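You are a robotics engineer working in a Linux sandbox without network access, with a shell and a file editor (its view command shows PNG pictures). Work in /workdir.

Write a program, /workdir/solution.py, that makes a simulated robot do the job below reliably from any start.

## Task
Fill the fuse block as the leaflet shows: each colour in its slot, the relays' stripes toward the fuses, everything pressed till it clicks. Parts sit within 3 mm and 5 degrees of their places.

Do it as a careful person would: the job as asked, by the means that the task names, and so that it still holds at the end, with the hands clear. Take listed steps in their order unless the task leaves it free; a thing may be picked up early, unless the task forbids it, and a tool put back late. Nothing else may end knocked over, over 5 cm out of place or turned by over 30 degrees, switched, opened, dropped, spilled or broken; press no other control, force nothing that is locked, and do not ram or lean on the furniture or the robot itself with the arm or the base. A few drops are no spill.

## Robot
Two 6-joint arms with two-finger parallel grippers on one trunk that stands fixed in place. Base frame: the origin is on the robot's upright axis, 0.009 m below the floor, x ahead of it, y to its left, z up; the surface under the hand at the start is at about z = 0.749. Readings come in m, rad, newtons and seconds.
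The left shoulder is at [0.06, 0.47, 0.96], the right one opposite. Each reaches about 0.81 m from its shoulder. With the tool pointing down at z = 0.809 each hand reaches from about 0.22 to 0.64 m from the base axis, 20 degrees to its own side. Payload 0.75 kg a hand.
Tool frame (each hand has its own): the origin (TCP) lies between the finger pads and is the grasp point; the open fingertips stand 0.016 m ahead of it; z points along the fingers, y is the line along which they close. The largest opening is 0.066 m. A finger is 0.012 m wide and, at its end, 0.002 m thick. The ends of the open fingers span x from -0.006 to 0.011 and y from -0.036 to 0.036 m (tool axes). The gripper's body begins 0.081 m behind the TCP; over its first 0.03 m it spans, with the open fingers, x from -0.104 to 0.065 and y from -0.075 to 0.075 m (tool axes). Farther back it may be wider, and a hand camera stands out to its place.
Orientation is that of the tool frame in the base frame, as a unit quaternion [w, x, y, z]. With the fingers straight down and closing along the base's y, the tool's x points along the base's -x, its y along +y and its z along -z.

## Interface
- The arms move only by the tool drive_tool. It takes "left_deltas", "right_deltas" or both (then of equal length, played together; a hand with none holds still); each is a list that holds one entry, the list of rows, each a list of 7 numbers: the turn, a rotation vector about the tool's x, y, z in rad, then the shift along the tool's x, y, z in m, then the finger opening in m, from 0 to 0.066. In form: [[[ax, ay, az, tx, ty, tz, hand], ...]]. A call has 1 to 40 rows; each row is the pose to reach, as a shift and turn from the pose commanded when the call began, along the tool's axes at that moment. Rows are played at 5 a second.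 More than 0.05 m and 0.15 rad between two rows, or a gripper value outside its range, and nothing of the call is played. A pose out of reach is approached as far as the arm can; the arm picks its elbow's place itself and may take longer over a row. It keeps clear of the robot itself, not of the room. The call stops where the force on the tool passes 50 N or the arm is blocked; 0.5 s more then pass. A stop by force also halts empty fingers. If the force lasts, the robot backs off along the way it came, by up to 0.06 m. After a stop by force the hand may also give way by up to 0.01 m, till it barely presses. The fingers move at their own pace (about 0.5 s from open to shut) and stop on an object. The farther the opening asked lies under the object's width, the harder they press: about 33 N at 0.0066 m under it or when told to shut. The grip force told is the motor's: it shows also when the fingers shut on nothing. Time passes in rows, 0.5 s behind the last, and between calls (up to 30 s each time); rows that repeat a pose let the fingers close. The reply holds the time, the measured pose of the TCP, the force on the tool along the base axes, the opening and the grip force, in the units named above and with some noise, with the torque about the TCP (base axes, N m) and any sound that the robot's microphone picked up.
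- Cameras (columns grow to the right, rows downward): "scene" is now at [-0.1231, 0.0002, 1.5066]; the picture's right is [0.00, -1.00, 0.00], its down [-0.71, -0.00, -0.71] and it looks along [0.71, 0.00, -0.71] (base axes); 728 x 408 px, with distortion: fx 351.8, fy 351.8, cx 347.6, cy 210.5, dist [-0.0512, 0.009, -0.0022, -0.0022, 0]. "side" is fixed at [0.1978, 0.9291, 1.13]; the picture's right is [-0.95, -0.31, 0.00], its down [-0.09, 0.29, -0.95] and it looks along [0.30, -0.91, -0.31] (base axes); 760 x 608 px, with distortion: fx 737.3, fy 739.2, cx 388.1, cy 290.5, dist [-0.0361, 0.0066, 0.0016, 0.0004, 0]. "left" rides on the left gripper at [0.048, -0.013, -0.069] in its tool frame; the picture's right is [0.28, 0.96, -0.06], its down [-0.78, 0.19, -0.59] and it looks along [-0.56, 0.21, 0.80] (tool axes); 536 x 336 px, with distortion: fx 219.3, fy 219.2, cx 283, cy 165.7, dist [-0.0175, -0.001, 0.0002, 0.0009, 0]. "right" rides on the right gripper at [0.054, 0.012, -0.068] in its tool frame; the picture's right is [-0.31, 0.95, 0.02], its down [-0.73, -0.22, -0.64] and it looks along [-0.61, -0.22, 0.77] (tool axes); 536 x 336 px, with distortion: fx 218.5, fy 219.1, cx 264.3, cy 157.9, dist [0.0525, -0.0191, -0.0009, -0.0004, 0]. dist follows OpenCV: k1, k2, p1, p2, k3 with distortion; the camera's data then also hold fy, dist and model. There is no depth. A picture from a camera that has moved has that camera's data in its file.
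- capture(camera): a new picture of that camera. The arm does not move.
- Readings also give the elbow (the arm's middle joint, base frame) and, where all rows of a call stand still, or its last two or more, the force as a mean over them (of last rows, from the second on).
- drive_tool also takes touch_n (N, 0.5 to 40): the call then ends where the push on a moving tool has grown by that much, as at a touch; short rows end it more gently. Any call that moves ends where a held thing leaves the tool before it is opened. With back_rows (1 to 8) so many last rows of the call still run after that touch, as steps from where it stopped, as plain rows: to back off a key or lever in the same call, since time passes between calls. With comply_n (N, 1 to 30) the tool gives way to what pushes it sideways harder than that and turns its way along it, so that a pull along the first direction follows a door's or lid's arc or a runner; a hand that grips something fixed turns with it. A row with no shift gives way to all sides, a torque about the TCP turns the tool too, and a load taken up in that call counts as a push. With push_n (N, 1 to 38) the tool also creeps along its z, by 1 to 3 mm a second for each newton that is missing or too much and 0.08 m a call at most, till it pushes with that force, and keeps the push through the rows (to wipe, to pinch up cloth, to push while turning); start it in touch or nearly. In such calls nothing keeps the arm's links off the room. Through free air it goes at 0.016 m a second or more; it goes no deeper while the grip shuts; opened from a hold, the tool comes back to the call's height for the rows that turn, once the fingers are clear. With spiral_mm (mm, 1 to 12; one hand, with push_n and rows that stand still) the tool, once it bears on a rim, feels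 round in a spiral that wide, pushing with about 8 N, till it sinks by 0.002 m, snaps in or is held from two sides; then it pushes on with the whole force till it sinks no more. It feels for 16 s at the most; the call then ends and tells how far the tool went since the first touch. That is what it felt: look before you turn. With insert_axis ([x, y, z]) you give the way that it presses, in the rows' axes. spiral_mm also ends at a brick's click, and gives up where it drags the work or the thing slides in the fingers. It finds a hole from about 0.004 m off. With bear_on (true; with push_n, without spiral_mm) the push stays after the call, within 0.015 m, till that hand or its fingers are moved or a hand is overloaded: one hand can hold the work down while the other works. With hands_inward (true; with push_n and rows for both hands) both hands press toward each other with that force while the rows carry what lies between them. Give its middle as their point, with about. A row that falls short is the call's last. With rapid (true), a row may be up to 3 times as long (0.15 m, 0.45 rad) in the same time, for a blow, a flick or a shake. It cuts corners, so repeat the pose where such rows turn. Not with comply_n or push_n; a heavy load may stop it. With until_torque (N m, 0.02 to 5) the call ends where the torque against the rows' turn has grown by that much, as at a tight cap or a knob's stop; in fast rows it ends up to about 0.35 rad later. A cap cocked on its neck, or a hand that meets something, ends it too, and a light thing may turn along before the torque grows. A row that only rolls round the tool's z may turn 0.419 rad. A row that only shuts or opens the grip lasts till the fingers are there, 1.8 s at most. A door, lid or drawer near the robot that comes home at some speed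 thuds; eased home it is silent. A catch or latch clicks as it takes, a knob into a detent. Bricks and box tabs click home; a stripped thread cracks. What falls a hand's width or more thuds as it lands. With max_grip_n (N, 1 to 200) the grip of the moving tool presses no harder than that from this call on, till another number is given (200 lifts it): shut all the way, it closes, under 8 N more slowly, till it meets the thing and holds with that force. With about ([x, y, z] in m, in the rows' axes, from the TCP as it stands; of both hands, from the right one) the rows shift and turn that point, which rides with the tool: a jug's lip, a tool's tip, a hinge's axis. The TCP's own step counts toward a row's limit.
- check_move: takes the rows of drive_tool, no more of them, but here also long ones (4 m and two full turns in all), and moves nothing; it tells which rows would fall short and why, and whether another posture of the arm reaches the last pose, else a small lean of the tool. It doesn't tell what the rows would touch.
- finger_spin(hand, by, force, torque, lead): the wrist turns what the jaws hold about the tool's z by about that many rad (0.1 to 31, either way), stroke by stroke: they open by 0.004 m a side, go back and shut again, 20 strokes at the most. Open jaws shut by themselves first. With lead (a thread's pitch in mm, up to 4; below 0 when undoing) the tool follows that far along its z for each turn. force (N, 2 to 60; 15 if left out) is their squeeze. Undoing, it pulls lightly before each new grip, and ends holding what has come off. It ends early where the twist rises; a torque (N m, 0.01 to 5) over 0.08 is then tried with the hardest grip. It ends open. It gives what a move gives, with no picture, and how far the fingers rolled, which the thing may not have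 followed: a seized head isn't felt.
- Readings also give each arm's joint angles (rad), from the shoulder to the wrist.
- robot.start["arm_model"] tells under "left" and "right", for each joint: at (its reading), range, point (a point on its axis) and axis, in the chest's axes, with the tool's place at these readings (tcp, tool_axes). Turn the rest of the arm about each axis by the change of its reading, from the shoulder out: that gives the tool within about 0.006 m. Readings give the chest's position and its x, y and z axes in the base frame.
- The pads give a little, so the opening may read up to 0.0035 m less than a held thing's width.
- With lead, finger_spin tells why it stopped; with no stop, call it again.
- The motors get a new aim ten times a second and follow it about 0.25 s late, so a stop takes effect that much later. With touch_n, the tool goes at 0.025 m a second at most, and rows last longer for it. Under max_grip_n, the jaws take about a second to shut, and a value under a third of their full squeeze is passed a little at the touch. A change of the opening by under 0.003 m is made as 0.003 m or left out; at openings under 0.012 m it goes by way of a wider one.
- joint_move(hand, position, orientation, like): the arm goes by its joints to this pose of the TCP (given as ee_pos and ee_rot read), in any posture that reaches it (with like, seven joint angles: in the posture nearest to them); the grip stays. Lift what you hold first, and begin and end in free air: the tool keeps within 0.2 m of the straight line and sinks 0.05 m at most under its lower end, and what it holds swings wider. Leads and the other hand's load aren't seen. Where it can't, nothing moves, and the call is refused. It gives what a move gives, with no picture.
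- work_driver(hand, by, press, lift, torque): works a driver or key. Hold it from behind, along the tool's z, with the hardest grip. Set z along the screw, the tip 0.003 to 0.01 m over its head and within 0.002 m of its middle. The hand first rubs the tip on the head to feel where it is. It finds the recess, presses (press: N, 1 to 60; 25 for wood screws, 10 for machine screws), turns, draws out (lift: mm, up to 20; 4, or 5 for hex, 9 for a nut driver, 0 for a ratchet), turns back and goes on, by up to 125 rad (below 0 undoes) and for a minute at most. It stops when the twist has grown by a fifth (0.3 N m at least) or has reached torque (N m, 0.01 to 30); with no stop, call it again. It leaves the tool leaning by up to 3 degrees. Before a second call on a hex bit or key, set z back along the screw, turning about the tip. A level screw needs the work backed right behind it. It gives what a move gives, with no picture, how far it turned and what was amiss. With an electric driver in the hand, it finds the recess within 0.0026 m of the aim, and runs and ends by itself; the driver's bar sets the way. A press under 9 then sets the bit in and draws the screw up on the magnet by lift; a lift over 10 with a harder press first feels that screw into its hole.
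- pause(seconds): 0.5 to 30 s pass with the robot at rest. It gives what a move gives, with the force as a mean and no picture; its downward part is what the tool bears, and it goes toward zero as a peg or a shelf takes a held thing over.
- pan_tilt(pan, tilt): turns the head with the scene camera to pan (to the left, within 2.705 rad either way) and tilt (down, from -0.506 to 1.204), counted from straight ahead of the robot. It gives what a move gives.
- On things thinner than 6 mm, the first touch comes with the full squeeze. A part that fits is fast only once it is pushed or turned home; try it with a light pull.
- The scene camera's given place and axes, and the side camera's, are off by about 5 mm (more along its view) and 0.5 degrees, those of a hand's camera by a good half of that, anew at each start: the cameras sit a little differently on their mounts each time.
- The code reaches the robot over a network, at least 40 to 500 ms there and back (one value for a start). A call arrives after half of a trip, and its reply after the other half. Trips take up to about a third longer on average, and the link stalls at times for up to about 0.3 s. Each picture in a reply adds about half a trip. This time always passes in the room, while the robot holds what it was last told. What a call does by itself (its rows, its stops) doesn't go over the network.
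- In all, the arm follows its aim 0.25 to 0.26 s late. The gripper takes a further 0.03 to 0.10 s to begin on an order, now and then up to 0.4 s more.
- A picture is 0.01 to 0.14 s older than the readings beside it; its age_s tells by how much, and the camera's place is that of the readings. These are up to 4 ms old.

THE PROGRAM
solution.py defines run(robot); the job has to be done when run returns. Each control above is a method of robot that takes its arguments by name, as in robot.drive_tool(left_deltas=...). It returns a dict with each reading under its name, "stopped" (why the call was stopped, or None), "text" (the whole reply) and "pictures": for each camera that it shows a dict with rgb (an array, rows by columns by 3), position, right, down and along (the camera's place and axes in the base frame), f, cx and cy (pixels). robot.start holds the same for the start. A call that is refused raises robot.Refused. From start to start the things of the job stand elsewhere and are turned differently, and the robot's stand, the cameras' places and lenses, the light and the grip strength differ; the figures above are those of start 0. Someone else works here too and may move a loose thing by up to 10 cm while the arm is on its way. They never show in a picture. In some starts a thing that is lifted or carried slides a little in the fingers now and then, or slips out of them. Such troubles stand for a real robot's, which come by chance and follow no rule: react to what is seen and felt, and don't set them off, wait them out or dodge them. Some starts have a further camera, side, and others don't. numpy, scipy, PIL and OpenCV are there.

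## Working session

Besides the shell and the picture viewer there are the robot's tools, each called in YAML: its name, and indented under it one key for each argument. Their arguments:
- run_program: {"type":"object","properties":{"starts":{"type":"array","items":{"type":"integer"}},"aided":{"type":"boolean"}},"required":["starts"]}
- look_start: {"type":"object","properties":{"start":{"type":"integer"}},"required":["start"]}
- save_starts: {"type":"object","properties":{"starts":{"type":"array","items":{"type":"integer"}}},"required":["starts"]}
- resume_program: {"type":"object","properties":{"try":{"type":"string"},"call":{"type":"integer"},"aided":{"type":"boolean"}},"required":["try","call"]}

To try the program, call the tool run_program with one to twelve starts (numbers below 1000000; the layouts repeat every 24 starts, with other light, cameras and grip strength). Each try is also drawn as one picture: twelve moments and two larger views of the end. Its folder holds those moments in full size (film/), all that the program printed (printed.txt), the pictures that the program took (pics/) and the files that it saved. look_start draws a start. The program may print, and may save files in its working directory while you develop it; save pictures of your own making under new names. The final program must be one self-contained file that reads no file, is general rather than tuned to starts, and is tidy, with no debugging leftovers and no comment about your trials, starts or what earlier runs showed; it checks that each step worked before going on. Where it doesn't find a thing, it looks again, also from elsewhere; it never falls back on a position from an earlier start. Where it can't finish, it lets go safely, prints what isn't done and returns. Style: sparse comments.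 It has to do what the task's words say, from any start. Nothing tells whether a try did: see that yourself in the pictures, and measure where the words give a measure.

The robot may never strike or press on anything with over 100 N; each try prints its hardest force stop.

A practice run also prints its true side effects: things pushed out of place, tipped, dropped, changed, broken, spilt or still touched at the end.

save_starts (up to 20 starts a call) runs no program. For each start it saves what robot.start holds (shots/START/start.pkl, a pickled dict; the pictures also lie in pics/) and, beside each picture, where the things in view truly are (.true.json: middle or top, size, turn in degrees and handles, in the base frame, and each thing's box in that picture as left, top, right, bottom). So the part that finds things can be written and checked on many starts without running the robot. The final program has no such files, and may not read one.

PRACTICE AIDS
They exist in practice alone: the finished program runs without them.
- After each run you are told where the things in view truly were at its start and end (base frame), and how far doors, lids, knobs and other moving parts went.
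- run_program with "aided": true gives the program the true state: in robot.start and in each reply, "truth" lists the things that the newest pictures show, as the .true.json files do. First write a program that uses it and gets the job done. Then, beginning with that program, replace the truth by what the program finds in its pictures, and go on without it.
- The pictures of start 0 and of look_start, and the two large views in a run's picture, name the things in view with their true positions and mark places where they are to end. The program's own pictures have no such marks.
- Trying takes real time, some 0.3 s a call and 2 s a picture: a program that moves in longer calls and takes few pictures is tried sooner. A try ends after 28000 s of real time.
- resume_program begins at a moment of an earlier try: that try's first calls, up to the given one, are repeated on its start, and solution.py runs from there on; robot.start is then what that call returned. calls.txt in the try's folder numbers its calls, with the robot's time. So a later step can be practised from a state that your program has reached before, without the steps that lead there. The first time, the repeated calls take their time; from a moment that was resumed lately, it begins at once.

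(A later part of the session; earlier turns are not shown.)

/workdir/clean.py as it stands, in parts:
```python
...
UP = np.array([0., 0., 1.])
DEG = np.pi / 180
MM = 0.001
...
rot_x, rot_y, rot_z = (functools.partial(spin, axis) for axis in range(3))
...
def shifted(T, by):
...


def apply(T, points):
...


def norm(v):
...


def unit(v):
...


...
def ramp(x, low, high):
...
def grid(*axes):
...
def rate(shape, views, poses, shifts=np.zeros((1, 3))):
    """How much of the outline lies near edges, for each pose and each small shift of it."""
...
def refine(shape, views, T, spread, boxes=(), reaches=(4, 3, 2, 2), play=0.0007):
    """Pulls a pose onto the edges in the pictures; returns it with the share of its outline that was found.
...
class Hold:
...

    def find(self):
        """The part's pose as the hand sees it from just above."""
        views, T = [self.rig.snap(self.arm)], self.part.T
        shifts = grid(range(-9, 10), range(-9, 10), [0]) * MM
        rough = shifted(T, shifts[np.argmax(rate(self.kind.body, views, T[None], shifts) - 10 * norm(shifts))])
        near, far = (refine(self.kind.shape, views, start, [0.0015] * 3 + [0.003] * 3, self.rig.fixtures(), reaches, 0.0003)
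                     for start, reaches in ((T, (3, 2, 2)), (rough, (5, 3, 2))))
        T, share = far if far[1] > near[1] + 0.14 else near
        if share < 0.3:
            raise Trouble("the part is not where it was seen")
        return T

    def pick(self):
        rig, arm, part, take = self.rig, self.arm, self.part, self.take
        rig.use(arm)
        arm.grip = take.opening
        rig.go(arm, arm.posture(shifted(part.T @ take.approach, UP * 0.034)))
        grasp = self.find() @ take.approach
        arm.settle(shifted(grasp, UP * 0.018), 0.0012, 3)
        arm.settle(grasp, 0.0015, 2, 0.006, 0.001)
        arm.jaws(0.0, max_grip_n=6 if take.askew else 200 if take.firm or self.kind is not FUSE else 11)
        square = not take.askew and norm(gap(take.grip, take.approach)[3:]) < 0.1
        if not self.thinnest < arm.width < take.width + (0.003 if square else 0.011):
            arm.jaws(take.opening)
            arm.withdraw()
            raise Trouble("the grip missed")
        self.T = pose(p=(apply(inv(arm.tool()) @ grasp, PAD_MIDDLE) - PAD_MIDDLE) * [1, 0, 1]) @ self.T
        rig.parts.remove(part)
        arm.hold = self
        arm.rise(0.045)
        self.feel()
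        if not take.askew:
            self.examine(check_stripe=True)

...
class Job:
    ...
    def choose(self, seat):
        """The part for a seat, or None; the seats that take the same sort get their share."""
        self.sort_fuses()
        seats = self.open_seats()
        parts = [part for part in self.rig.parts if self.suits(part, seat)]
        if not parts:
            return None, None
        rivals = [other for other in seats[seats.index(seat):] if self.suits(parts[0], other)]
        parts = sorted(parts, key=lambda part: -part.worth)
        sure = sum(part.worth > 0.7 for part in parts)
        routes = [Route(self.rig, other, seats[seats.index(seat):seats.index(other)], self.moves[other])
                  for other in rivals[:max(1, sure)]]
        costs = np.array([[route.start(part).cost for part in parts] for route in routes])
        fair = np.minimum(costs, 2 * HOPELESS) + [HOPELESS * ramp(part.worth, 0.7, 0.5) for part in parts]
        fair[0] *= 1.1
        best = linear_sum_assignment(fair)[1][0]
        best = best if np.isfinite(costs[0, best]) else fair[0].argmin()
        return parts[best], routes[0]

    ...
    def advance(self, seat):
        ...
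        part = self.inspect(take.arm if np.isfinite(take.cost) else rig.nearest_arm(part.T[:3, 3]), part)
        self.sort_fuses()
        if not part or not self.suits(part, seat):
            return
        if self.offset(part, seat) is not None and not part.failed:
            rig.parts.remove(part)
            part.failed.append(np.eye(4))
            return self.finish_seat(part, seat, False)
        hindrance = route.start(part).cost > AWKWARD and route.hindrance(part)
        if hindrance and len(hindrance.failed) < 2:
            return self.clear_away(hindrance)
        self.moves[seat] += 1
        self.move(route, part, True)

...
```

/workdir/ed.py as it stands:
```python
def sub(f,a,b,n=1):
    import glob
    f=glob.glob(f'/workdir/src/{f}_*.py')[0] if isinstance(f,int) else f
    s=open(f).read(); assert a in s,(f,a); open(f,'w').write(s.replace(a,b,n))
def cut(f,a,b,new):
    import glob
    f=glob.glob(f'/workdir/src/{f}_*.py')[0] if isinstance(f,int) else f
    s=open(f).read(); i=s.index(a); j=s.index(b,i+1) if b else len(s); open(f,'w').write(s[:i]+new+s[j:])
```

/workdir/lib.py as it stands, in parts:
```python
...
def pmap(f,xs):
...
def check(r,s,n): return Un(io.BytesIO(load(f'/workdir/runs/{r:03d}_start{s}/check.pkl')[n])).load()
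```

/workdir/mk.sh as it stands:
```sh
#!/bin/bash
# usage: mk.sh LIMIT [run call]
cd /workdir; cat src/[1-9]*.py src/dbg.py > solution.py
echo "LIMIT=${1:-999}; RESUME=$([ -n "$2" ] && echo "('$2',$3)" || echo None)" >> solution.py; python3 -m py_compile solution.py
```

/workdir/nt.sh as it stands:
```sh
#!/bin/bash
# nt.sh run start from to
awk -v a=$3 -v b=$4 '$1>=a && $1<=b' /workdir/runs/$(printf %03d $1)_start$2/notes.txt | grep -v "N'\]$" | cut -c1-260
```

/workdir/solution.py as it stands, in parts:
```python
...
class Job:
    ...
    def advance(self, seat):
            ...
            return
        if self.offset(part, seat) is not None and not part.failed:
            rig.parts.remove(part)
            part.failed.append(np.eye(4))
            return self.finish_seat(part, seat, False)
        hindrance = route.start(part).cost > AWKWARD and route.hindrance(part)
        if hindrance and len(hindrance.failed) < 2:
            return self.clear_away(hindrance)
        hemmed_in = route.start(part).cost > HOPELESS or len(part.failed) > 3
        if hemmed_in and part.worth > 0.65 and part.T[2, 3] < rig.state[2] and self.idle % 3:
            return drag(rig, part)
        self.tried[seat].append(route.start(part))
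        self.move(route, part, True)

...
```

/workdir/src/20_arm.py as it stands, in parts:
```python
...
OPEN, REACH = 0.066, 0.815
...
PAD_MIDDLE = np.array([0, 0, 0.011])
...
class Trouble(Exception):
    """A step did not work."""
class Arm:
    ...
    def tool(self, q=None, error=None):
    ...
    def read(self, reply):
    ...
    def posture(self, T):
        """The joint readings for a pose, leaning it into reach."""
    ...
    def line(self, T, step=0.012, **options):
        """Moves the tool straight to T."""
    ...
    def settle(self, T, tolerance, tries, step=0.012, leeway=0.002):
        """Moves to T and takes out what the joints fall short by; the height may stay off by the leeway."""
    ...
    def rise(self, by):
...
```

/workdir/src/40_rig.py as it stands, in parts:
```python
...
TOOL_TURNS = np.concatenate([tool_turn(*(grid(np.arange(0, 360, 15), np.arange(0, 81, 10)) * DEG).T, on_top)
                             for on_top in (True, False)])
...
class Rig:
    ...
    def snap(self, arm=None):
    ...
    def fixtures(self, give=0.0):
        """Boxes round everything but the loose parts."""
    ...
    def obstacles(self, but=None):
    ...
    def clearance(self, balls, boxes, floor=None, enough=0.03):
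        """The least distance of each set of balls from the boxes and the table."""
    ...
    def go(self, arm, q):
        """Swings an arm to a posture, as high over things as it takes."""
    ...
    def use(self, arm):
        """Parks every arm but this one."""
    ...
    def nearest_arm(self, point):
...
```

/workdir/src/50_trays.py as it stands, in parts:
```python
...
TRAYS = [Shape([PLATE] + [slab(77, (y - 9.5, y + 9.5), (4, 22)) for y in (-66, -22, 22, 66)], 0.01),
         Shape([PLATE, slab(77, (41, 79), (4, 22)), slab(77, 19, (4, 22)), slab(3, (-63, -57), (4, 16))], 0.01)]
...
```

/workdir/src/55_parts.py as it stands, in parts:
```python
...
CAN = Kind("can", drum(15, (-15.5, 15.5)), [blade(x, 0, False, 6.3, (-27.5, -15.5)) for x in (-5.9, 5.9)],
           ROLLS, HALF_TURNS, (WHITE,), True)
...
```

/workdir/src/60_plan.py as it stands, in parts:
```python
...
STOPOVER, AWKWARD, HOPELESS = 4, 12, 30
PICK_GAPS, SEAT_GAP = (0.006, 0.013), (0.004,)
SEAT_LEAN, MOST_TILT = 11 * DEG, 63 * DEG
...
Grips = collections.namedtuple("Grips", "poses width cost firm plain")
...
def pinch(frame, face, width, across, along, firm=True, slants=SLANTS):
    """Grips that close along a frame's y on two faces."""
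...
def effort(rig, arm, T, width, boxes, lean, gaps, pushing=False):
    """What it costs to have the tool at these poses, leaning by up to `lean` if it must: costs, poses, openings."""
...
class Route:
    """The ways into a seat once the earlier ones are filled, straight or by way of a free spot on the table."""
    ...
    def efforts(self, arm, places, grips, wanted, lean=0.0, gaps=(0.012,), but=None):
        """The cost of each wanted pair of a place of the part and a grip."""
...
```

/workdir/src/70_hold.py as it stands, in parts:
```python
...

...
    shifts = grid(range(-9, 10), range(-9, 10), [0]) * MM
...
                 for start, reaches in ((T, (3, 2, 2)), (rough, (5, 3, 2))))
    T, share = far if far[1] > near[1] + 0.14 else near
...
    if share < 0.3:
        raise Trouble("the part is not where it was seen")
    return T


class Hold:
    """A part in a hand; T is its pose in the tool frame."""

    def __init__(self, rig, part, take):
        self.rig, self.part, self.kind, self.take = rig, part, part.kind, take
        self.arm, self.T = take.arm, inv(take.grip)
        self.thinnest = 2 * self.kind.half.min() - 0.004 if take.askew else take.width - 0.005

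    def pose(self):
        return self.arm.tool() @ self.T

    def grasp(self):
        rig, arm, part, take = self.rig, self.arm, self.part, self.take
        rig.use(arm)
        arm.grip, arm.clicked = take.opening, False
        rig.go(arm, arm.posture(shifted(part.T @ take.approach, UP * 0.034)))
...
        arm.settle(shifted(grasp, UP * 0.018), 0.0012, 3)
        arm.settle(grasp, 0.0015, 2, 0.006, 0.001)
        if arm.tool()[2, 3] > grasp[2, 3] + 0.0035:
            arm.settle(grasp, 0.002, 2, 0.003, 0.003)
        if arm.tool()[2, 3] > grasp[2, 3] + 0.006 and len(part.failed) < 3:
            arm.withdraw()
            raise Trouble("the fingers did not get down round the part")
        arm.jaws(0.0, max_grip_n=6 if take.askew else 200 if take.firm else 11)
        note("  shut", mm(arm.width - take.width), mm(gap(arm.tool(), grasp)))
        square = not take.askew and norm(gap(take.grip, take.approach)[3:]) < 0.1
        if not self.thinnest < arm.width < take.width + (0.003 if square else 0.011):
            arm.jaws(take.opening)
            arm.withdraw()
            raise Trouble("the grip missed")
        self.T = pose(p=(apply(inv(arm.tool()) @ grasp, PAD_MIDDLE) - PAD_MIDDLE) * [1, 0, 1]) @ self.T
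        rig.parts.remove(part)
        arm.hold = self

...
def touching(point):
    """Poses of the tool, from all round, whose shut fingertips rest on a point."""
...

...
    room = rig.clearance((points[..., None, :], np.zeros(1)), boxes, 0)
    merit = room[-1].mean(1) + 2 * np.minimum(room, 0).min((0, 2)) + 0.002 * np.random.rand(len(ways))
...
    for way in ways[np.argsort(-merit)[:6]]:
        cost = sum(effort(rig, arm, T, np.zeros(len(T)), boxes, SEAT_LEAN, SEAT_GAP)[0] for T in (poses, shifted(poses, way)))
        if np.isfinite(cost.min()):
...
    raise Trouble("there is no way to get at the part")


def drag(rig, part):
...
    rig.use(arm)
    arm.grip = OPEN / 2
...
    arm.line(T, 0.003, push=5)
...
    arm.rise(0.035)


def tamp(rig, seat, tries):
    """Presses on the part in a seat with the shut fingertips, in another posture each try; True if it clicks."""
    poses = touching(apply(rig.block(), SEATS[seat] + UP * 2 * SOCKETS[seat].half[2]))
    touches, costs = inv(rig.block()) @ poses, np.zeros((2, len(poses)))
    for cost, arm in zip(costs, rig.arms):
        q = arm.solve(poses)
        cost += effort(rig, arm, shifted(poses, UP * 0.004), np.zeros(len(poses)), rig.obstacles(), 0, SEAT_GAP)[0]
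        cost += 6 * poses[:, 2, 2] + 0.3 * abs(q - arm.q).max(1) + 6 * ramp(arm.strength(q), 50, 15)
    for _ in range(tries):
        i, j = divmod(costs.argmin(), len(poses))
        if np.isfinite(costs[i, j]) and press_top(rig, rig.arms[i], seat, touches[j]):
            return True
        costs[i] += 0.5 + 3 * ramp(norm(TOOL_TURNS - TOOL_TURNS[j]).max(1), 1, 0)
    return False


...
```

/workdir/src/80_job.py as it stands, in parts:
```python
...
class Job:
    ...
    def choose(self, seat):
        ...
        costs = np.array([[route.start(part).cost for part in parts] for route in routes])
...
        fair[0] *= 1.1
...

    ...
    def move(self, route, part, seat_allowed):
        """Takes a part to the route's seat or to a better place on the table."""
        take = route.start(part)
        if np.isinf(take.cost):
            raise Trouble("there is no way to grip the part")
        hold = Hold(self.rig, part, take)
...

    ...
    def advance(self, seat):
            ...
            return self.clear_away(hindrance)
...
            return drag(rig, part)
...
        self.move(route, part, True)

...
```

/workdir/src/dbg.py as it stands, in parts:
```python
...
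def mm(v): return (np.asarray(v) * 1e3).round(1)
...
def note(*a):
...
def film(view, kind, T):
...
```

```bash
cd /workdir && diff -rq src old/v43; python3 - <<'E'
from ed import *
cut(70,'''    def find(self):
''','''    def grasp(self):''','')
sub(70,'''class Hold:
''','''def pinpoint(rig, arm, part):
    """A part's pose as the hand sees it from just above."""
    views, T = [rig.snap(arm)], part.T
    shifts = grid(range(-9, 10), range(-9, 10), [0]) * MM
    rough = shifted(T, shifts[np.argmax(rate(part.kind.body, views, T[None], shifts) - 10 * norm(shifts))])
    near, far = (refine(part.kind.shape, views, start, [0.0015] * 3 + [0.003] * 3, rig.fixtures(), reaches, 0.0003)
                 for start, reaches in ((T, (3, 2, 2)), (rough, (5, 3, 2))))
    T, share = far if far[1] > near[1] + 0.14 else near
    note("  hover", round(share, 2), mm(T[:3, 3] - part.T[:3, 3]), film(views[0], part.kind, T))
    if share < 0.3:
        raise Trouble("the part is not where it was seen")
    return T


class Hold:
''')
sub(70,"grasp = self.find() @ take.approach","grasp = pinpoint(rig, arm, part) @ take.approach")
cut(70,"def drag(rig, part):","def tamp(",'''def plan_drag(rig, arm, part):
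    """Where to touch a part's top, and the shift that brings it toward the open and nearer to the arm."""
    boxes, middle, kind = rig.obstacles(part), part.T[:3, 3], part.kind
    ways = (0.015 if kind is CAN else 0.03) * rot_z(np.arange(0, 360, 15) * DEG)[:, 0]
    points = apply(part.T, kind.shape.points) + np.multiply.outer((0.3, 0.6, 1), ways)[:, :, None]
    room = rig.clearance((points[..., None, :], np.zeros(1)), boxes, 0)
    merit = room[-1].mean(1) + 2 * np.minimum(room, 0).min((0, 2)) + 0.002 * np.random.rand(len(ways))
    merit -= 6 * np.maximum(norm(middle + ways - arm.shoulder) - 0.7, 0) ** 2
    top, asides = middle + UP / (abs(part.T[2, :3]) / kind.half).max(), np.linspace(-0.8, 0.8, 9)
    if kind is CAN and abs(part.T[2, 2]) < 0.5:
        top = middle + UP * kind.half[0]
    poses = np.concatenate([touching(top + aside * kind.half[2] * part.T[:3, 2] * [1, 1, 0]) for aside in asides])
    for way in ways[np.argsort(-merit)[:6]]:
        cost = sum(effort(rig, arm, T, np.zeros(len(T)), boxes, SEAT_LEAN, SEAT_GAP)[0] for T in (poses, shifted(poses, way)))
        if np.isfinite(cost.min()):
            return poses[np.argmin(cost + 3 * poses[:, 2, 2] + 4 * np.repeat(asides ** 2, len(TOOL_TURNS)))], way
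    raise Trouble("there is no way to get at the part")


def drag(rig, part):
    """Draws a part that can't be gripped where it lies a little way, with the shut fingertips on its top."""
    arm = rig.nearest_arm(part.T[:3, 3])
    T, way = plan_drag(rig, arm, part)
    note("  DRAG", mm(way), round(np.arccos(-T[2, 2] * .9999) / DEG), mm(apply(inv(part.T) @ T, UP * 0.016)))
    rig.use(arm)
    arm.grip = OPEN / 2
    rig.go(arm, arm.posture(shifted(T, UP * 0.025)))
    T, arm.grip = shifted(T, (pinpoint(rig, arm, part) - part.T)[:3, 3]), 0.0
    for height in (0.012, 0.004):
        arm.settle(shifted(T, UP * height), 0.0015, 2)
    arm.line(T, 0.003, push=5)
    note("    touch", mm(arm.tool()[:3, 3] - T[:3, 3]), arm.reply[arm.name + "_contact_force"])
    arm.line(shifted(arm.tool(), way), 0.003, push=5)
    note("    drawn", mm(arm.tool()[:3, 3] - T[:3, 3]), arm.reply[arm.name + "_contact_force"])
    part.T, part.checked, part.failed = shifted(part.T, 0.6 * way), False, []
    arm.rise(0.035)


''')
sub(80,'''        hindrance = route.start(part).cost > AWKWARD and route.hindrance(part)
''','''        take = route.start(part)
        hindrance = take.cost > AWKWARD and route.hindrance(part)
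''')
cut(80,"        hemmed_in =","        self.move(route, part, True)",'''        limit = AWKWARD + STOPOVER if take.askew and part.kind is CAN else HOPELESS  # a can that is nipped rolls away
        if (take.cost > limit or len(part.failed) > 3) and part.worth > 0.65 and part.T[2, 3] < rig.state[2] and self.idle % 7:
            return drag(rig, part)
        self.tried[seat].append(take)
''')
sub(80,"fair = np.minimum(costs, 2 * HOPELESS) + [HOPELESS * ramp(part.worth, 0.7, 0.5) for part in parts]",
 "fair = np.minimum(costs, [HOPELESS * (2 if part.checked else 0.8) for part in parts])\n        fair += [HOPELESS * ramp(part.worth, 0.7, 0.5) for part in parts]")
E
cat > t82.py <<'E'
exec(open('lib.py').read())
job=check(55,1026,82); rig=job.rig
rig.trays = [(TRAYS[len(s.solids) == 4], T) for s, T in rig.trays]
for a in rig.arms: a.hold=None
can=[p for p in rig.parts if p.kind is CAN][0]; arm=rig.arms[1]; print(can.T, CAN.half, arm.high, arm.error[:6])
T0=can.T.copy(); u=unit((T0[:3,3]-arm.shoulder)*[1,1,0])
def f(x):
    d,yaw=x
    can.T=pose(rot_z(yaw*DEG)@T0[:3,:3],T0[:3,3]+u*d*MM)
    k=Route(rig,5).start(can)
    try: T,way=plan_drag(rig,arm,can); r=(mm(way),mm(apply(inv(can.T)@T,UP*.016))[2])
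    except Trouble: r=None
    return yaw,round(norm((can.T[:3,3]-arm.shoulder)[:2]),3),round(k.cost,1),k.askew,r
for r in pmap(f,[(d,y) for y in (0,30) for d in (-16,-8,0,6,10,14,18)]): print(*r)
E
python3 t82.py
```

```text
[[-0.5752  0.5756 -0.5813  0.738 ]
 [ 0.4118 -0.4103 -0.8137 -0.1514]
 [-0.7068 -0.7074 -0.001   0.7547]
 [ 0.      0.      0.      1.    ]] [0.015  0.015  0.0155] [3.0543 1.2217 3.1067 3.0543 2.1991 3.0543] [-0.0009  0.004  -0.0035 -0.0009  0.0194 -0.0261]
0 0.733 12.7 True (array([-13. ,  -7.5,   0. ]), np.float64(-3.0))
0 0.741 14.7 True (array([-13. ,  -7.5,   0. ]), np.float64(-3.0))
0 0.749 27.1 True (array([-13. ,  -7.5,   0. ]), np.float64(3.2))
0 0.755 inf False (array([-13. ,  -7.5,   0. ]), np.float64(6.3))
0 0.759 inf False (array([-13. ,  -7.5,   0. ]), np.float64(9.4))
0 0.763 inf False None
0 0.767 inf False None
30 0.733 11.5 True (array([-14.5,  -3.9,   0. ]), np.float64(-1.4))
30 0.741 13.4 True (array([-14.5,  -3.9,   0. ]), np.float64(-1.4))
30 0.749 inf False (array([-14.5,  -3.9,   0. ]), np.float64(1.7))
30 0.755 inf False (array([-10.6, -10.6,   0. ]), np.float64(4.8))
30 0.759 inf False None
30 0.763 inf False None
30 0.767 inf False None
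```

```bash
cd /workdir && ./mk.sh 7
```

```text
(no output)
```

run_program:
  starts: [1026,114,66,618]

```text
start 1026: the program ran to its end; ended at 630 s after 247 calls; force stops 0; side effects: none; picture: runs/057_start1026/film.png
truly, at the start (base frame, m): fuse block middle [0.489, 0.093, 0.775], turned -90.0 degrees; cube relay middle [0.479, -0.114, 0.763], turned 140.0 degrees; cube relay middle [0.554, -0.111, 0.769], turned 142.0 degrees; cube relay middle [0.566, -0.164, 0.769], turned 60.0 degrees; cube relay middle [0.569, -0.271, 0.755], turned -74.0 degrees; cube relay middle [0.628, -0.299, 0.755], turned -27.0 degrees; flasher can middle [0.743, -0.146, 0.755], turned -35.0 degrees; blade fuse middle [0.643, 0.497, 0.745], turned 73.0 degrees; blade fuse middle [0.307, 0.226, 0.745], turned -12.0 degrees; blade fuse middle [0.216, 0.301, 0.745], turned 15.0 degrees; blade fuse middle [0.539, 0.287, 0.745], turned 16.0 degrees; blade fuse middle [0.264, 0.365, 0.745], turned -138.0 degrees; blade fuse middle [0.474, 0.478, 0.75], turned 137.0 degrees; blade fuse middle [0.413, 0.373, 0.768], turned -83.0 degrees; blade fuse middle [0.457, 0.379, 0.768], turned -83.0 degrees; blade fuse middle [0.557, 0.378, 0.745], turned 138.0 degrees
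truly, at the end (base frame, m): fuse block middle [0.489, 0.093, 0.775], turned -90.0 degrees; cube relay middle [0.479, -0.114, 0.763], turned 140.0 degrees; cube relay middle [0.554, -0.111, 0.769], turned 142.0 degrees; cube relay middle [0.566, -0.164, 0.769], turned 60.0 degrees; cube relay middle [0.569, -0.271, 0.755], turned -74.0 degrees; cube relay middle [0.628, -0.299, 0.755], turned -27.0 degrees; flasher can middle [0.793, -0.125, 0.755], turned -28.0 degrees; blade fuse middle [0.643, 0.497, 0.745], turned 73.0 degrees; blade fuse middle [0.307, 0.226, 0.745], turned -12.0 degrees; blade fuse middle [0.216, 0.301, 0.745], turned 15.0 degrees; blade fuse middle [0.539, 0.287, 0.745], turned 16.0 degrees; blade fuse middle [0.264, 0.365, 0.745], turned -138.0 degrees; blade fuse middle [0.474, 0.478, 0.75], turned 137.0 degrees; blade fuse middle [0.413, 0.373, 0.768], turned -83.0 degrees; blade fuse middle [0.457, 0.379, 0.768], turned -83.0 degrees; blade fuse middle [0.557, 0.378, 0.745], turned 138.0 degrees
A step failed: the grip missed
A step failed: there is no way to get at the part
A step failed: there is no way to grip the part
cut short
steps 8

start 114: the program ran to its end; ended at 674 s after 256 calls; force stops 0; side effects: none; picture: runs/057_start114/film.png
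truly, at the start (base frame, m): fuse block middle [0.489, 0.093, 0.775], turned -90.0 degrees; cube relay middle [0.479, -0.114, 0.763], turned 140.0 degrees; cube relay middle [0.554, -0.111, 0.769], turned 142.0 degrees; cube relay middle [0.566, -0.165, 0.769], turned 60.0 degrees; cube relay middle [0.569, -0.272, 0.755], turned -74.0 degrees; cube relay middle [0.628, -0.299, 0.755], turned -27.0 degrees; flasher can middle [0.781, -0.216, 0.756], turned -26.0 degrees; blade fuse middle [0.644, 0.497, 0.745], turned 73.0 degrees; blade fuse middle [0.307, 0.225, 0.745], turned -12.0 degrees; blade fuse middle [0.216, 0.301, 0.745], turned 15.0 degrees; blade fuse middle [0.539, 0.286, 0.745], turned 16.0 degrees; blade fuse middle [0.264, 0.365, 0.745], turned -138.0 degrees; blade fuse middle [0.476, 0.477, 0.751], turned 134.0 degrees; blade fuse middle [0.413, 0.373, 0.768], turned -83.0 degrees; blade fuse middle [0.457, 0.379, 0.768], turned -83.0 degrees; blade fuse middle [0.557, 0.378, 0.745], turned 138.0 degrees
truly, at the end (base frame, m): fuse block middle [0.489, 0.093, 0.775], turned -90.0 degrees; cube relay middle [0.479, -0.114, 0.763], turned 140.0 degrees; cube relay middle [0.554, -0.111, 0.769], turned 142.0 degrees; cube relay middle [0.566, -0.165, 0.769], turned 60.0 degrees; cube relay middle [0.569, -0.272, 0.755], turned -74.0 degrees; cube relay middle [0.628, -0.299, 0.755], turned -27.0 degrees; flasher can middle [0.952, -0.298, 0.756], turned -25.0 degrees; blade fuse middle [0.644, 0.497, 0.745], turned 73.0 degrees; blade fuse middle [0.307, 0.225, 0.745], turned -12.0 degrees; blade fuse middle [0.216, 0.301, 0.745], turned 15.0 degrees; blade fuse middle [0.539, 0.286, 0.745], turned 16.0 degrees; blade fuse middle [0.264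, 0.365, 0.745], turned -138.0 degrees; blade fuse middle [0.476, 0.477, 0.751], turned 134.0 degrees; blade fuse middle [0.413, 0.373, 0.768], turned -83.0 degrees; blade fuse middle [0.457, 0.379, 0.768], turned -83.0 degrees; blade fuse middle [0.557, 0.378, 0.745], turned 138.0 degrees
cut short
steps 8

start 66: the program ran to its end; ended at 625 s after 246 calls; force stops 0; side effects: none; picture: runs/057_start66/film.png
truly, at the start (base frame, m): fuse block middle [0.489, 0.093, 0.775], turned -90.0 degrees; cube relay middle [0.479, -0.114, 0.763], turned 147.0 degrees; cube relay middle [0.554, -0.111, 0.769], turned 142.0 degrees; cube relay middle [0.566, -0.165, 0.769], turned 60.0 degrees; cube relay middle [0.569, -0.272, 0.755], turned -74.0 degrees; cube relay middle [0.628, -0.299, 0.755], turned -27.0 degrees; flasher can middle [0.789, -0.217, 0.756], turned -38.0 degrees; blade fuse middle [0.644, 0.497, 0.745], turned 73.0 degrees; blade fuse middle [0.307, 0.225, 0.745], turned -12.0 degrees; blade fuse middle [0.216, 0.301, 0.745], turned 15.0 degrees; blade fuse middle [0.539, 0.286, 0.745], turned 16.0 degrees; blade fuse middle [0.264, 0.365, 0.745], turned -138.0 degrees; blade fuse middle [0.476, 0.478, 0.75], turned 136.0 degrees; blade fuse middle [0.413, 0.373, 0.768], turned -83.0 degrees; blade fuse middle [0.457, 0.379, 0.768], turned -83.0 degrees; blade fuse middle [0.557, 0.378, 0.745], turned 138.0 degrees
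truly, at the end (base frame, m): fuse block middle [0.489, 0.093, 0.775], turned -90.0 degrees; cube relay middle [0.479, -0.114, 0.763], turned 147.0 degrees; cube relay middle [0.554, -0.111, 0.769], turned 142.0 degrees; cube relay middle [0.566, -0.165, 0.769], turned 60.0 degrees; cube relay middle [0.569, -0.272, 0.755], turned -74.0 degrees; cube relay middle [0.628, -0.299, 0.755], turned -27.0 degrees; flasher can middle [0.789, -0.215, 0.755], turned -39.0 degrees; blade fuse middle [0.644, 0.497, 0.745], turned 73.0 degrees; blade fuse middle [0.307, 0.225, 0.745], turned -12.0 degrees; blade fuse middle [0.216, 0.301, 0.745], turned 15.0 degrees; blade fuse middle [0.539, 0.286, 0.745], turned 16.0 degrees; blade fuse middle [0.264, 0.365, 0.745], turned -138.0 degrees; blade fuse middle [0.476, 0.478, 0.75], turned 136.0 degrees; blade fuse middle [0.413, 0.373, 0.768], turned -83.0 degrees; blade fuse middle [0.457, 0.379, 0.768], turned -83.0 degrees; blade fuse middle [0.557, 0.378, 0.745], turned 138.0 degrees
A step failed: out of reach
cut short
steps 8

start 618: the program ran to its end; ended at 611 s after 291 calls; force stops 1, the hardest at 50 N; side effects: none; picture: runs/057_start618/film.png
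truly, at the start (base frame, m): fuse block middle [0.489, 0.093, 0.775], turned -90.0 degrees; cube relay middle [0.479, -0.114, 0.763], turned 151.0 degrees; cube relay middle [0.554, -0.111, 0.769], turned 142.0 degrees; cube relay middle [0.566, -0.165, 0.769], turned 60.0 degrees; cube relay middle [0.569, -0.272, 0.755], turned -74.0 degrees; cube relay middle [0.628, -0.299, 0.755], turned -27.0 degrees; flasher can middle [0.759, -0.205, 0.756], turned 159.0 degrees; blade fuse middle [0.644, 0.497, 0.745], turned 73.0 degrees; blade fuse middle [0.307, 0.225, 0.745], turned -12.0 degrees; blade fuse middle [0.216, 0.301, 0.745], turned 15.0 degrees; blade fuse middle [0.539, 0.286, 0.745], turned 16.0 degrees; blade fuse middle [0.264, 0.365, 0.745], turned -138.0 degrees; blade fuse middle [0.475, 0.478, 0.75], turned 137.0 degrees; blade fuse middle [0.413, 0.373, 0.768], turned -83.0 degrees; blade fuse middle [0.457, 0.379, 0.768], turned -83.0 degrees; blade fuse middle [0.557, 0.378, 0.745], turned 138.0 degrees
truly, at the end (base frame, m): fuse block middle [0.49, 0.094, 0.775], turned -90.0 degrees; cube relay middle [0.53, 0.072, 0.798], turned -90.0 degrees; cube relay middle [0.554, -0.111, 0.769], turned 142.0 degrees; cube relay middle [0.53, 0.117, 0.798], turned -88.0 degrees; cube relay middle [0.569, -0.272, 0.755], turned -74.0 degrees; cube relay middle [0.531, 0.026, 0.799], turned -90.0 degrees; flasher can middle [0.531, -0.018, 0.801], turned -90.0 degrees; blade fuse middle [0.644, 0.497, 0.745], turned 73.0 degrees; blade fuse middle [0.307, 0.225, 0.745], turned -12.0 degrees; blade fuse middle [0.216, 0.301, 0.745], turned 15.0 degrees; blade fuse middle [0.539, 0.286, 0.745], turned 16.0 degrees; blade fuse middle [0.264, 0.365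, 0.745], turned -138.0 degrees; blade fuse middle [0.475, 0.478, 0.75], turned 137.0 degrees; blade fuse middle [0.413, 0.373, 0.768], turned -83.0 degrees; blade fuse middle [0.457, 0.379, 0.768], turned -83.0 degrees; blade fuse middle [0.557, 0.378, 0.745], turned 138.0 degrees
cut short
steps 8
```

```bash
cd /workdir; for s in 1026 114 66 618; do echo "## $s"; grep -E "plan|inspect|DRAG|hover|touch|drawn|take|shut|TROUBLE|SEATED|#" runs/057_start$s/notes.txt | cut -c1-170 | head -48; done
```

```text
## 1026
82 176.2  plan inf 0 white-can(0.74,-0.15,t90,w0.77)
92 231.4  inspect right 5 white-can(0.74,-0.15,t90,w0.77) -> white-can(0.74,-0.15,t90,w0.70) [-2.5 -0.5  5.1] 0.02 0 f0 f1 f2 f3 f4
92 231.4  take 13.7 tilt 49 51 lean 1 askew [  2.3 -10.    7.6] 41.8 55.3
94 249.6   hover 0.69 [ 0.1  0.3 -0.6] f5
98 258.6   shut -41.8 [-0.7  0.6  2.2 -4.8 14.9 -3. ]
102 264.4 TROUBLE the grip missed 
102 264.4  plan 16.0 0 white-can(0.74,-0.15,t90,w0.70)
108 282.7  inspect right 3 white-can(0.74,-0.15,t90,w0.70) -> None None None None f6 f7 f8
122 301.9  plan inf 0 white-can(0.79,-0.13,t93,w0.52)
128 341.5  inspect right 3 white-can(0.79,-0.13,t93,w0.52) -> white-can(0.79,-0.13,t90,w0.67) [-1.  -0.   0.4] 0.04 0 f9 f10 f11
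128 341.5 TROUBLE there is no way to get at the part 
128 341.5  plan inf 0 white-can(0.79,-0.13,t90,w0.67)
178 434.9  plan inf 0 white-can(0.79,-0.13,t90,w0.67)
227 527.1  plan inf 1.1 1 white-can(0.64,-0.22,t90,w0.53)
237 580.8  inspect right 5 white-can(0.64,-0.22,t90,w0.53) -> white-can(0.63,-0.22,t90,w0.36) [-3.3  1.7 -0.7] 0.01 0 f12 f13 f14 f15 f16
237 580.8  plan inf 0 white-can(0.78,-0.13,t90,w0.68)
247 629.4  inspect right 5 white-can(0.78,-0.13,t90,w0.68) -> white-can(0.79,-0.13,t90,w0.67) [ 5.1 -5.  -2.7] 0.0 0 f17 f18 f19 f20 f21
247 629.4 TROUBLE there is no way to grip the part 
## 114
82 179.7  plan inf 0.5 0 white-can(0.78,-0.22,t90,w0.81)
88 219.8  inspect right 3 white-can(0.78,-0.22,t90,w0.81) -> white-can(0.78,-0.22,t90,w0.82) [ 0.2  0.  -0.2] 0.06 0 f0 f1 f2
88 219.8   DRAG [-13.   -7.5   0. ] 60 [-15.5 -13.1   6.9]
90 227.1   hover 0.77 [0.1 0.9 0.2] f3
93 231.3     touch [ -5.5  -2.2 -16.2] [1.4, 0.1, -0.6]
94 233.7     drawn [-23.1  -9.  -26.3] [6.4, 2.8, -5.8]
95 235.5  plan 14.3 0.5 0 white-can(0.77,-0.23,t90,w0.82)
101 254.0  inspect right 3 white-can(0.77,-0.23,t90,w0.82) -> None None None None f4 f5 f6
115 271.3  plan 0.5 5.7 0 white-can(0.61,-0.10,t90,w0.54)
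125 323.7  inspect right 5 white-can(0.61,-0.10,t90,w0.54) -> white-can(0.61,-0.10,t90,w0.32) [ 0.2 -0.   1.1] 0.0 0 f7 f8 f9 f10 f11
125 323.7  plan 5.7 0 white-can(0.64,-0.21,t90,w0.51)
135 375.7  inspect right 5 white-can(0.64,-0.21,t90,w0.51) -> white-relay(0.64,-0.21,t0,w0.32) [-0.1 -0.6 -2.2] 0.05 0 f12 f13 f14 f15 f16
242 626.8  inspect right 5 white-can(0.50,-0.02,t90,w0.71) -> white-can(0.52,-0.02,t90,w0.40) [15.1  0.3 -5.3] 0.0 0 f17 f18 f19 f20 f21
## 66
80 194.1  plan inf 0 white-can(0.78,-0.22,t90,w0.69)
90 253.8  inspect right 5 white-can(0.78,-0.22,t90,w0.69) -> white-can(0.78,-0.22,t90,w0.73) [-2.1 -1.1  4.3] 0.01 0 f0 f1 f2 f3 f4
90 253.8   DRAG [-14.5  -3.9   0. ] 60 [ -6.3 -19.2   9.7]
92 263.8   hover 0.81 [ 0.4  0.4 -0. ] f5
96 270.5     touch [0.3 0.7 1.4] [1.5, 0.0, 6.7]
97 273.2     drawn [-19.5  -5.4 -16. ] [6.2, 3.5, -8.1]
98 275.4  plan 13.5 0 white-can(0.77,-0.22,t90,w0.73)
104 293.6  inspect right 3 white-can(0.77,-0.22,t90,w0.73) -> white-can(0.78,-0.22,t90,w0.75) [7.8 3.  0.5] 0.03 0 f6 f7 f8
104 293.6   DRAG [-14.5  -3.9   0. ] 60 [-11.  -17.    9.6]
106 302.4   hover 0.78 [ 0.4  0.5 -0.4] f9
110 309.0     touch [0.7 0.1 1.5] [4.5, 0.2, 2.3]
111 311.7     drawn [-19.8  -6.2 -16.1] [6.7, 3.0, -8.1]
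112 313.9  plan 15.2 0 white-can(0.77,-0.22,t90,w0.75)
118 332.6  inspect right 3 white-can(0.77,-0.22,t90,w0.75) -> white-can(0.78,-0.22,t90,w0.75) [ 9.2  2.9 -0.6] 0.05 0 f10 f11 f12
118 332.6   DRAG [-15.  -0.   0.] 60 [-11.  -17.    9.5]
120 340.5   hover 0.77 [ 0.2  0.7 -0.3] f13
124 347.2     touch [ 0.8 -0.4  1.8] [1.0, 0.1, 6.9]
125 350.0     drawn [-19.8  -4.  -15.2] [3.8, 1.7, -6.9]
126 352.1  plan 15.8 0 white-can(0.77,-0.22,t90,w0.75)
132 369.1  inspect right 3 white-can(0.77,-0.22,t90,w0.75) -> white-can(0.78,-0.22,t90,w0.76) [9.4 0.5 0.1] 0.05 0 f14 f15 f16
132 369.1   DRAG [-14.5  -3.9   0. ] 50 [-11.7 -15.9   9.2]
134 378.1   hover 0.78 [ 0.3  0.  -0.6] f17
138 386.6     touch [-0.2  0.2  0.6] [0.5, 0.2, 6.9]
138 386.6 TROUBLE out of reach 
138 386.6  plan inf 0 white-can(0.78,-0.22,t90,w0.76)
188 487.2  plan inf inf 1 white-can(0.82,-0.59,t17,w0.53)
196 534.7  inspect right 4 white-can(0.82,-0.59,t17,w0.53) -> None None None None f18 f19 f20 f21
196 534.7  plan inf 0 white-can(0.78,-0.22,t90,w0.76)
## 618
80 175.4  plan 11.6 0 white-can(0.75,-0.21,t90,w0.79)
86 216.0  inspect right 3 white-can(0.75,-0.21,t90,w0.79) -> white-can(0.75,-0.21,t90,w0.87) [-0.2  0.7  0.2] 0.07 0 f0 f1 f2
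86 216.0  take 7.1 tilt 51 54 lean 6  [-2.6  1.5  7.8] 30.0 39.4
88 223.4   hover 0.78 [ 0.  -0.1 -0.3] f3
91 228.2   shut -1.4 [-0.5  0.3 -0.   5.8 -7.2  0.4]
108 259.5    # drive_tool ['stopped in row 2 (right hand): the force on the tool passed its limit at 50 N (the readings are from after the stop); the commanded pose is no
119 272.9    # drive_tool ['heard: snap']
121 275.4 SEATED 5
121 275.4  plan 5.1 7.9 0 white-relay(0.62,-0.30,t90,w0.94)
127 291.9  inspect right 3 white-relay(0.62,-0.30,t90,w0.94) -> white-relay(0.62,-0.30,t90,w0.89) [-0.3 -0.   0.3] 0.38 0 f8 f9 f10
127 291.9  take 5.1 tilt 40 50 lean 0  [-4.  0.  3.] 27.6 40.6
129 296.5   hover 0.71 [ 0.1 -0.5 -0. ] f11
134 303.5   shut -0.7 [0.5 1.1 0.4 9.1 4.  4.6]
149 327.6    # drive_tool ['heard: snap']
153 332.6 SEATED 4
153 332.6  plan 6.5 9.2 10.1 1 black-relay(0.47,-0.12,t90,w0.91)
159 348.9  inspect right 3 black-relay(0.47,-0.12,t90,w0.91) -> black-relay(0.47,-0.12,t90,w0.91) [-0.7 -0.4  0.8] 0.35 0 f15 f16 f17
159 348.9  take 9.3 tilt 52 38 lean 0  [-4.  0.  3.] 27.6 40.6
161 355.8   hover 0.8 [ 0.1  0.3 -0.7] f18
165 361.5   shut -0.7 [ 0.7 -0.5  0.6  5.   7.9 -0.1]
197 410.9    # drive_tool ['heard: snap']
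199 413.4 SEATED 3
199 413.4  plan 5.5 10.1 0 black-relay(0.56,-0.16,t0,w0.92)
206 431.0  inspect right 3 black-relay(0.56,-0.16,t0,w0.92) -> black-relay(0.56,-0.16,t0,w0.98) [-0.2  0.4  0.2] 0.32 0 f24 f25 f26
206 431.0  take 5.5 tilt 54 54 lean 0  [ 0.  0. -1.] 27.6 40.6
208 436.4   hover 0.82 [-0.  -0.2 -0.5] f27
211 440.9   shut -0.7 [ 0.7  0.9 -0.5 -5.6 -2.3  4.4]
219 456.4  plan 1.1 13.5 0 black-relay(0.27,0.00,t90,w0.98)
226 478.9  inspect left 3 black-relay(0.27,0.00,t90,w0.98) -> None None None None f29 f30 f31
240 496.4  plan 5.7 11.1 0 black-relay(0.32,-0.07,t90,w0.82)
246 526.4  inspect right 3 black-relay(0.32,-0.07,t90,w0.82) -> black-relay(0.32,-0.07,t90,w0.95) [ 0.2 -0.5  3.2] 0.31 0 f32 f33 f34
246 526.4  take 5.7 tilt 10 80 lean 0  [ 0.  0. -1.] 27.6 40.6
248 531.7   hover 0.77 [-0.2  0.5 -0.8] f35
252 537.7   shut -0.7 [-0.1 -1.4 -0.8  3.7  0.4  1.9]
260 549.3  plan 0.4 14.5 0 black-relay(0.27,0.01,t90,w0.95)
267 574.1  inspect left 3 black-relay(0.27,0.01,t90,w0.95) -> black-relay(0.27,0.01,t90,w0.96) [0.9 2.  1.4] 0.33 0 f37 f38 f39
267 574.1  take 0.4 tilt 52 38 lean 0  [ 0.  0. -1.] 27.6 40.6
269 578.9   hover 0.85 [-0.3 -0.5 -0.2] f40
272 583.5   shut -0.7 [-0.3 -0.5 -0.4  0.7  0.3 -1. ]
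287 606.1    # drive_tool ['heard: snap']
291 611.4 SEATED 2
```

```bash
cd /workdir && ./nt.sh 57 618 92 121 | cut -c1-150; python3 - <<'E'
from ed import *
cut(70,"def plan_drag(","def drag(",'''def plan_drag(rig, arm, part):
    """How to touch a part's top, and the shift that brings it toward the open and nearer to the arm."""
    boxes, middle = rig.obstacles(part), part.T[:3, 3]
    ways = 0.03 * rot_z(np.arange(0, 360, 15) * DEG)[:, 0]
    points = apply(part.T, part.kind.shape.points) + np.multiply.outer((0.3, 0.6, 1), ways)[:, :, None]
    room = rig.clearance((points[..., None, :], np.zeros(1)), boxes, 0)
    merit = room[-1].mean(1) + 2 * np.minimum(room, 0).min((0, 2)) + 0.002 * np.random.rand(len(ways))
    merit -= 6 * np.maximum(norm(middle + ways - arm.shoulder) - 0.7, 0) ** 2
    poses = touching(middle + UP / (abs(part.T[2, :3]) / part.kind.half).max())
    for way in ways[np.argsort(-merit)[:6]]:
        cost = sum(effort(rig, arm, T, np.zeros(len(T)), boxes, SEAT_LEAN, SEAT_GAP)[0] for T in (poses, shifted(poses, way)))
        if np.isfinite(cost.min()):
            return poses[np.argmin(cost + 3 * poses[:, 2, 2])], way
    raise Trouble("there is no way to get at the part")


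''')
cut(80,"        limit = AWKWARD","        self.tried[seat]",'''        slides = part.kind is not CAN and part.worth > 0.65 and part.T[2, 3] < rig.state[2]
        if slides and (take.cost > HOPELESS or len(part.failed) > 3) and self.idle % 4:
            return drag(rig, part)
''')
E
cat > t83.py <<'E'
exec(open('lib.py').read())
job=check(55,1026,82); rig=job.rig
rig.trays = [(TRAYS[len(s.solids) == 4], T) for s, T in rig.trays]
for a in rig.arms: a.hold=None
can=[p for p in rig.parts if p.kind is CAN][0]; arm=rig.arms[1]; print(arm.low)
T0=can.T.copy(); u=unit((T0[:3,3]-arm.shoulder)*[1,1,0])
def grips_askew(part):
    x,y,z=CAN.half
    sets=[pinch(pose(rot_z(a)), (0.003, z), 2 * y, (-3, 0, 3), np.array([-1,-.75,.75,1])*z/MM, False, np.arange(0,181,4)) for a in np.arange(0, 180, 7.5) * DEG]
    return Grips(*map(np.concatenate, zip(*sets)))
def f(x):
    d,yaw=x
    can.T=pose(rot_z(yaw*DEG)@T0[:3,:3],T0[:3,3]+u*d*MM)
    r=Route(rig,5); out=[]
    for g in (r.grips,grips_askew(can)):
      for lean in (7,15):
        c=r.efforts(arm,can.T[None],g,True,lean*DEG,PICK_GAPS,can)[0]+g.cost; i=c.argmin()
        out+=[round(c[i],1),mm(apply(g.poses[i],PAD_MIDDLE))[2]]
    return yaw,round(norm((can.T[:3,3]-arm.shoulder)[:2]),3),*out
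for r in pmap(f,[(d,y) for y in (0,15) for d in (-16,-8,-4,0,4,8,12)]): print(*r)
E
python3 t83.py
```

```text
93 230.4     wide 0.48 0.7 [  0.   -0.1  -0.8 -41.8 -57.    0.4]
93 230.4   held 0.7 [ 0.6 -0.1  0.5] [ 0.2 -4.  -0.4] f4
95 235.0   held 0.63 [0.1 0.  0.1] [ 0.  -0.1  0.1] f5
95 235.0   block 24 0.9 [ 0.1  0.3 -0.   0.4]
97 237.8   held 0.65 [-0.3  0.3  0.1] [-0.1 -0.   0.2] f6
97 237.8   block 28 0.3 [-0.3 -0.1 -0.   0.7]
98 239.9     settle [ 1.7 -0.1  2.5]
99 240.9     settle [-0.2 -1.3 -1.8]
100 242.0     settle [ 1.8 -0.3  2.6]
101 243.5     settle [ 0.4  0.4 -0.2]
102 245.4   height -1.3 [ 1.2 -0.7] False
103 250.0   height -2.1 [0.2 0.1] False
104 251.1   press 12 9.8 [-2.6, -3.0, 11.7] 154 False
105 252.8   TWIST 7 7.5
106 255.3   TWIST -7 6.8
107 258.3   TWIST 14 -1.2
108 259.5    # drive_tool ['stopped in row 2 (right hand): the force on the tool passed its limit at 50 N (the readings are from after the stop); the 
108 259.5   SLID
110 261.5   release 12.0 [5.9 5.9 5.9 5.8 5.8 5.8 5.8 5.8 5.8]
111 262.9     withdraw [ 1.6  3.8 17.7] [3.7, 1.1, -4.9] -0.2
114 265.5   TAMP 0.76 f7
115 267.8     settle [ 0.7 -0.4 -0.4]
116 268.9     settle [-0.3 -0.3 -1. ]
117 270.8     tips [-1.6  0.2  4.9]
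118 271.8   press 20 841.2 [-5.9, -4.8, 21.9] 97 False
118 271.8     tips [-0.8 -0.4  3.3]
119 272.9    # drive_tool ['heard: snap']
119 272.9   press 27 840.3 [6.9, 6.7, 26.9] 96 True
119 272.9     tips [-0.8 -0.3  2.4]
119 272.9     tips [-0.8 -0.3  2.4]
119 272.9     tips [-0.8 -0.3  2.4]
119 272.9   TAMPED True [-0.3  0.8  2.4]
121 275.4 SEATED 5
121 275.4 ==== seat 4 relay white cpu 143 wall 457 rss 298
121 275.4  plan 5.1 7.9 0 white-relay(0.62,-0.30,t90,w0.94)
[-3.0543 -1.8151  0.0349 -3.0543 -1.8326 -3.0543]
0 0.733 12.5 7.8 7.3 7.8 9.0 11.6 9.0 11.6
0 0.741 inf 1.5 inf 1.5 16.9 15.5 16.9 15.5
0 0.745 inf 1.5 inf 1.5 21.9 15.5 21.9 15.5
0 0.749 inf 1.5 inf 1.5 inf -15.5 inf -15.5
0 0.753 inf 1.5 inf 1.5 inf -15.5 inf -15.5
0 0.757 inf 1.5 inf 1.5 inf -15.5 inf -15.5
0 0.761 inf 1.5 inf 1.5 inf -15.5 inf -15.5
15 0.733 inf 1.5 inf 1.5 inf -15.5 inf -15.5
15 0.741 inf 1.5 inf 1.5 inf -15.5 inf -15.5
15 0.745 inf 1.5 inf 1.5 inf -15.5 inf -15.5
15 0.749 inf 1.5 inf 1.5 inf -15.5 inf -15.5
15 0.753 inf 1.5 inf 1.5 inf -15.5 inf -15.5
15 0.757 inf 1.5 inf 1.5 inf -15.5 inf -15.5
15 0.761 inf 1.5 inf 1.5 inf -15.5 inf -15.5
```

```bash
cd /workdir && ./mk.sh 80 && cp -r src old/v44 && python3 final.py /tmp/clean.py
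```

```text
once: ['run']
attrs never read: set()
unused tamp {'cost'}
2287 lines; longest 142
```

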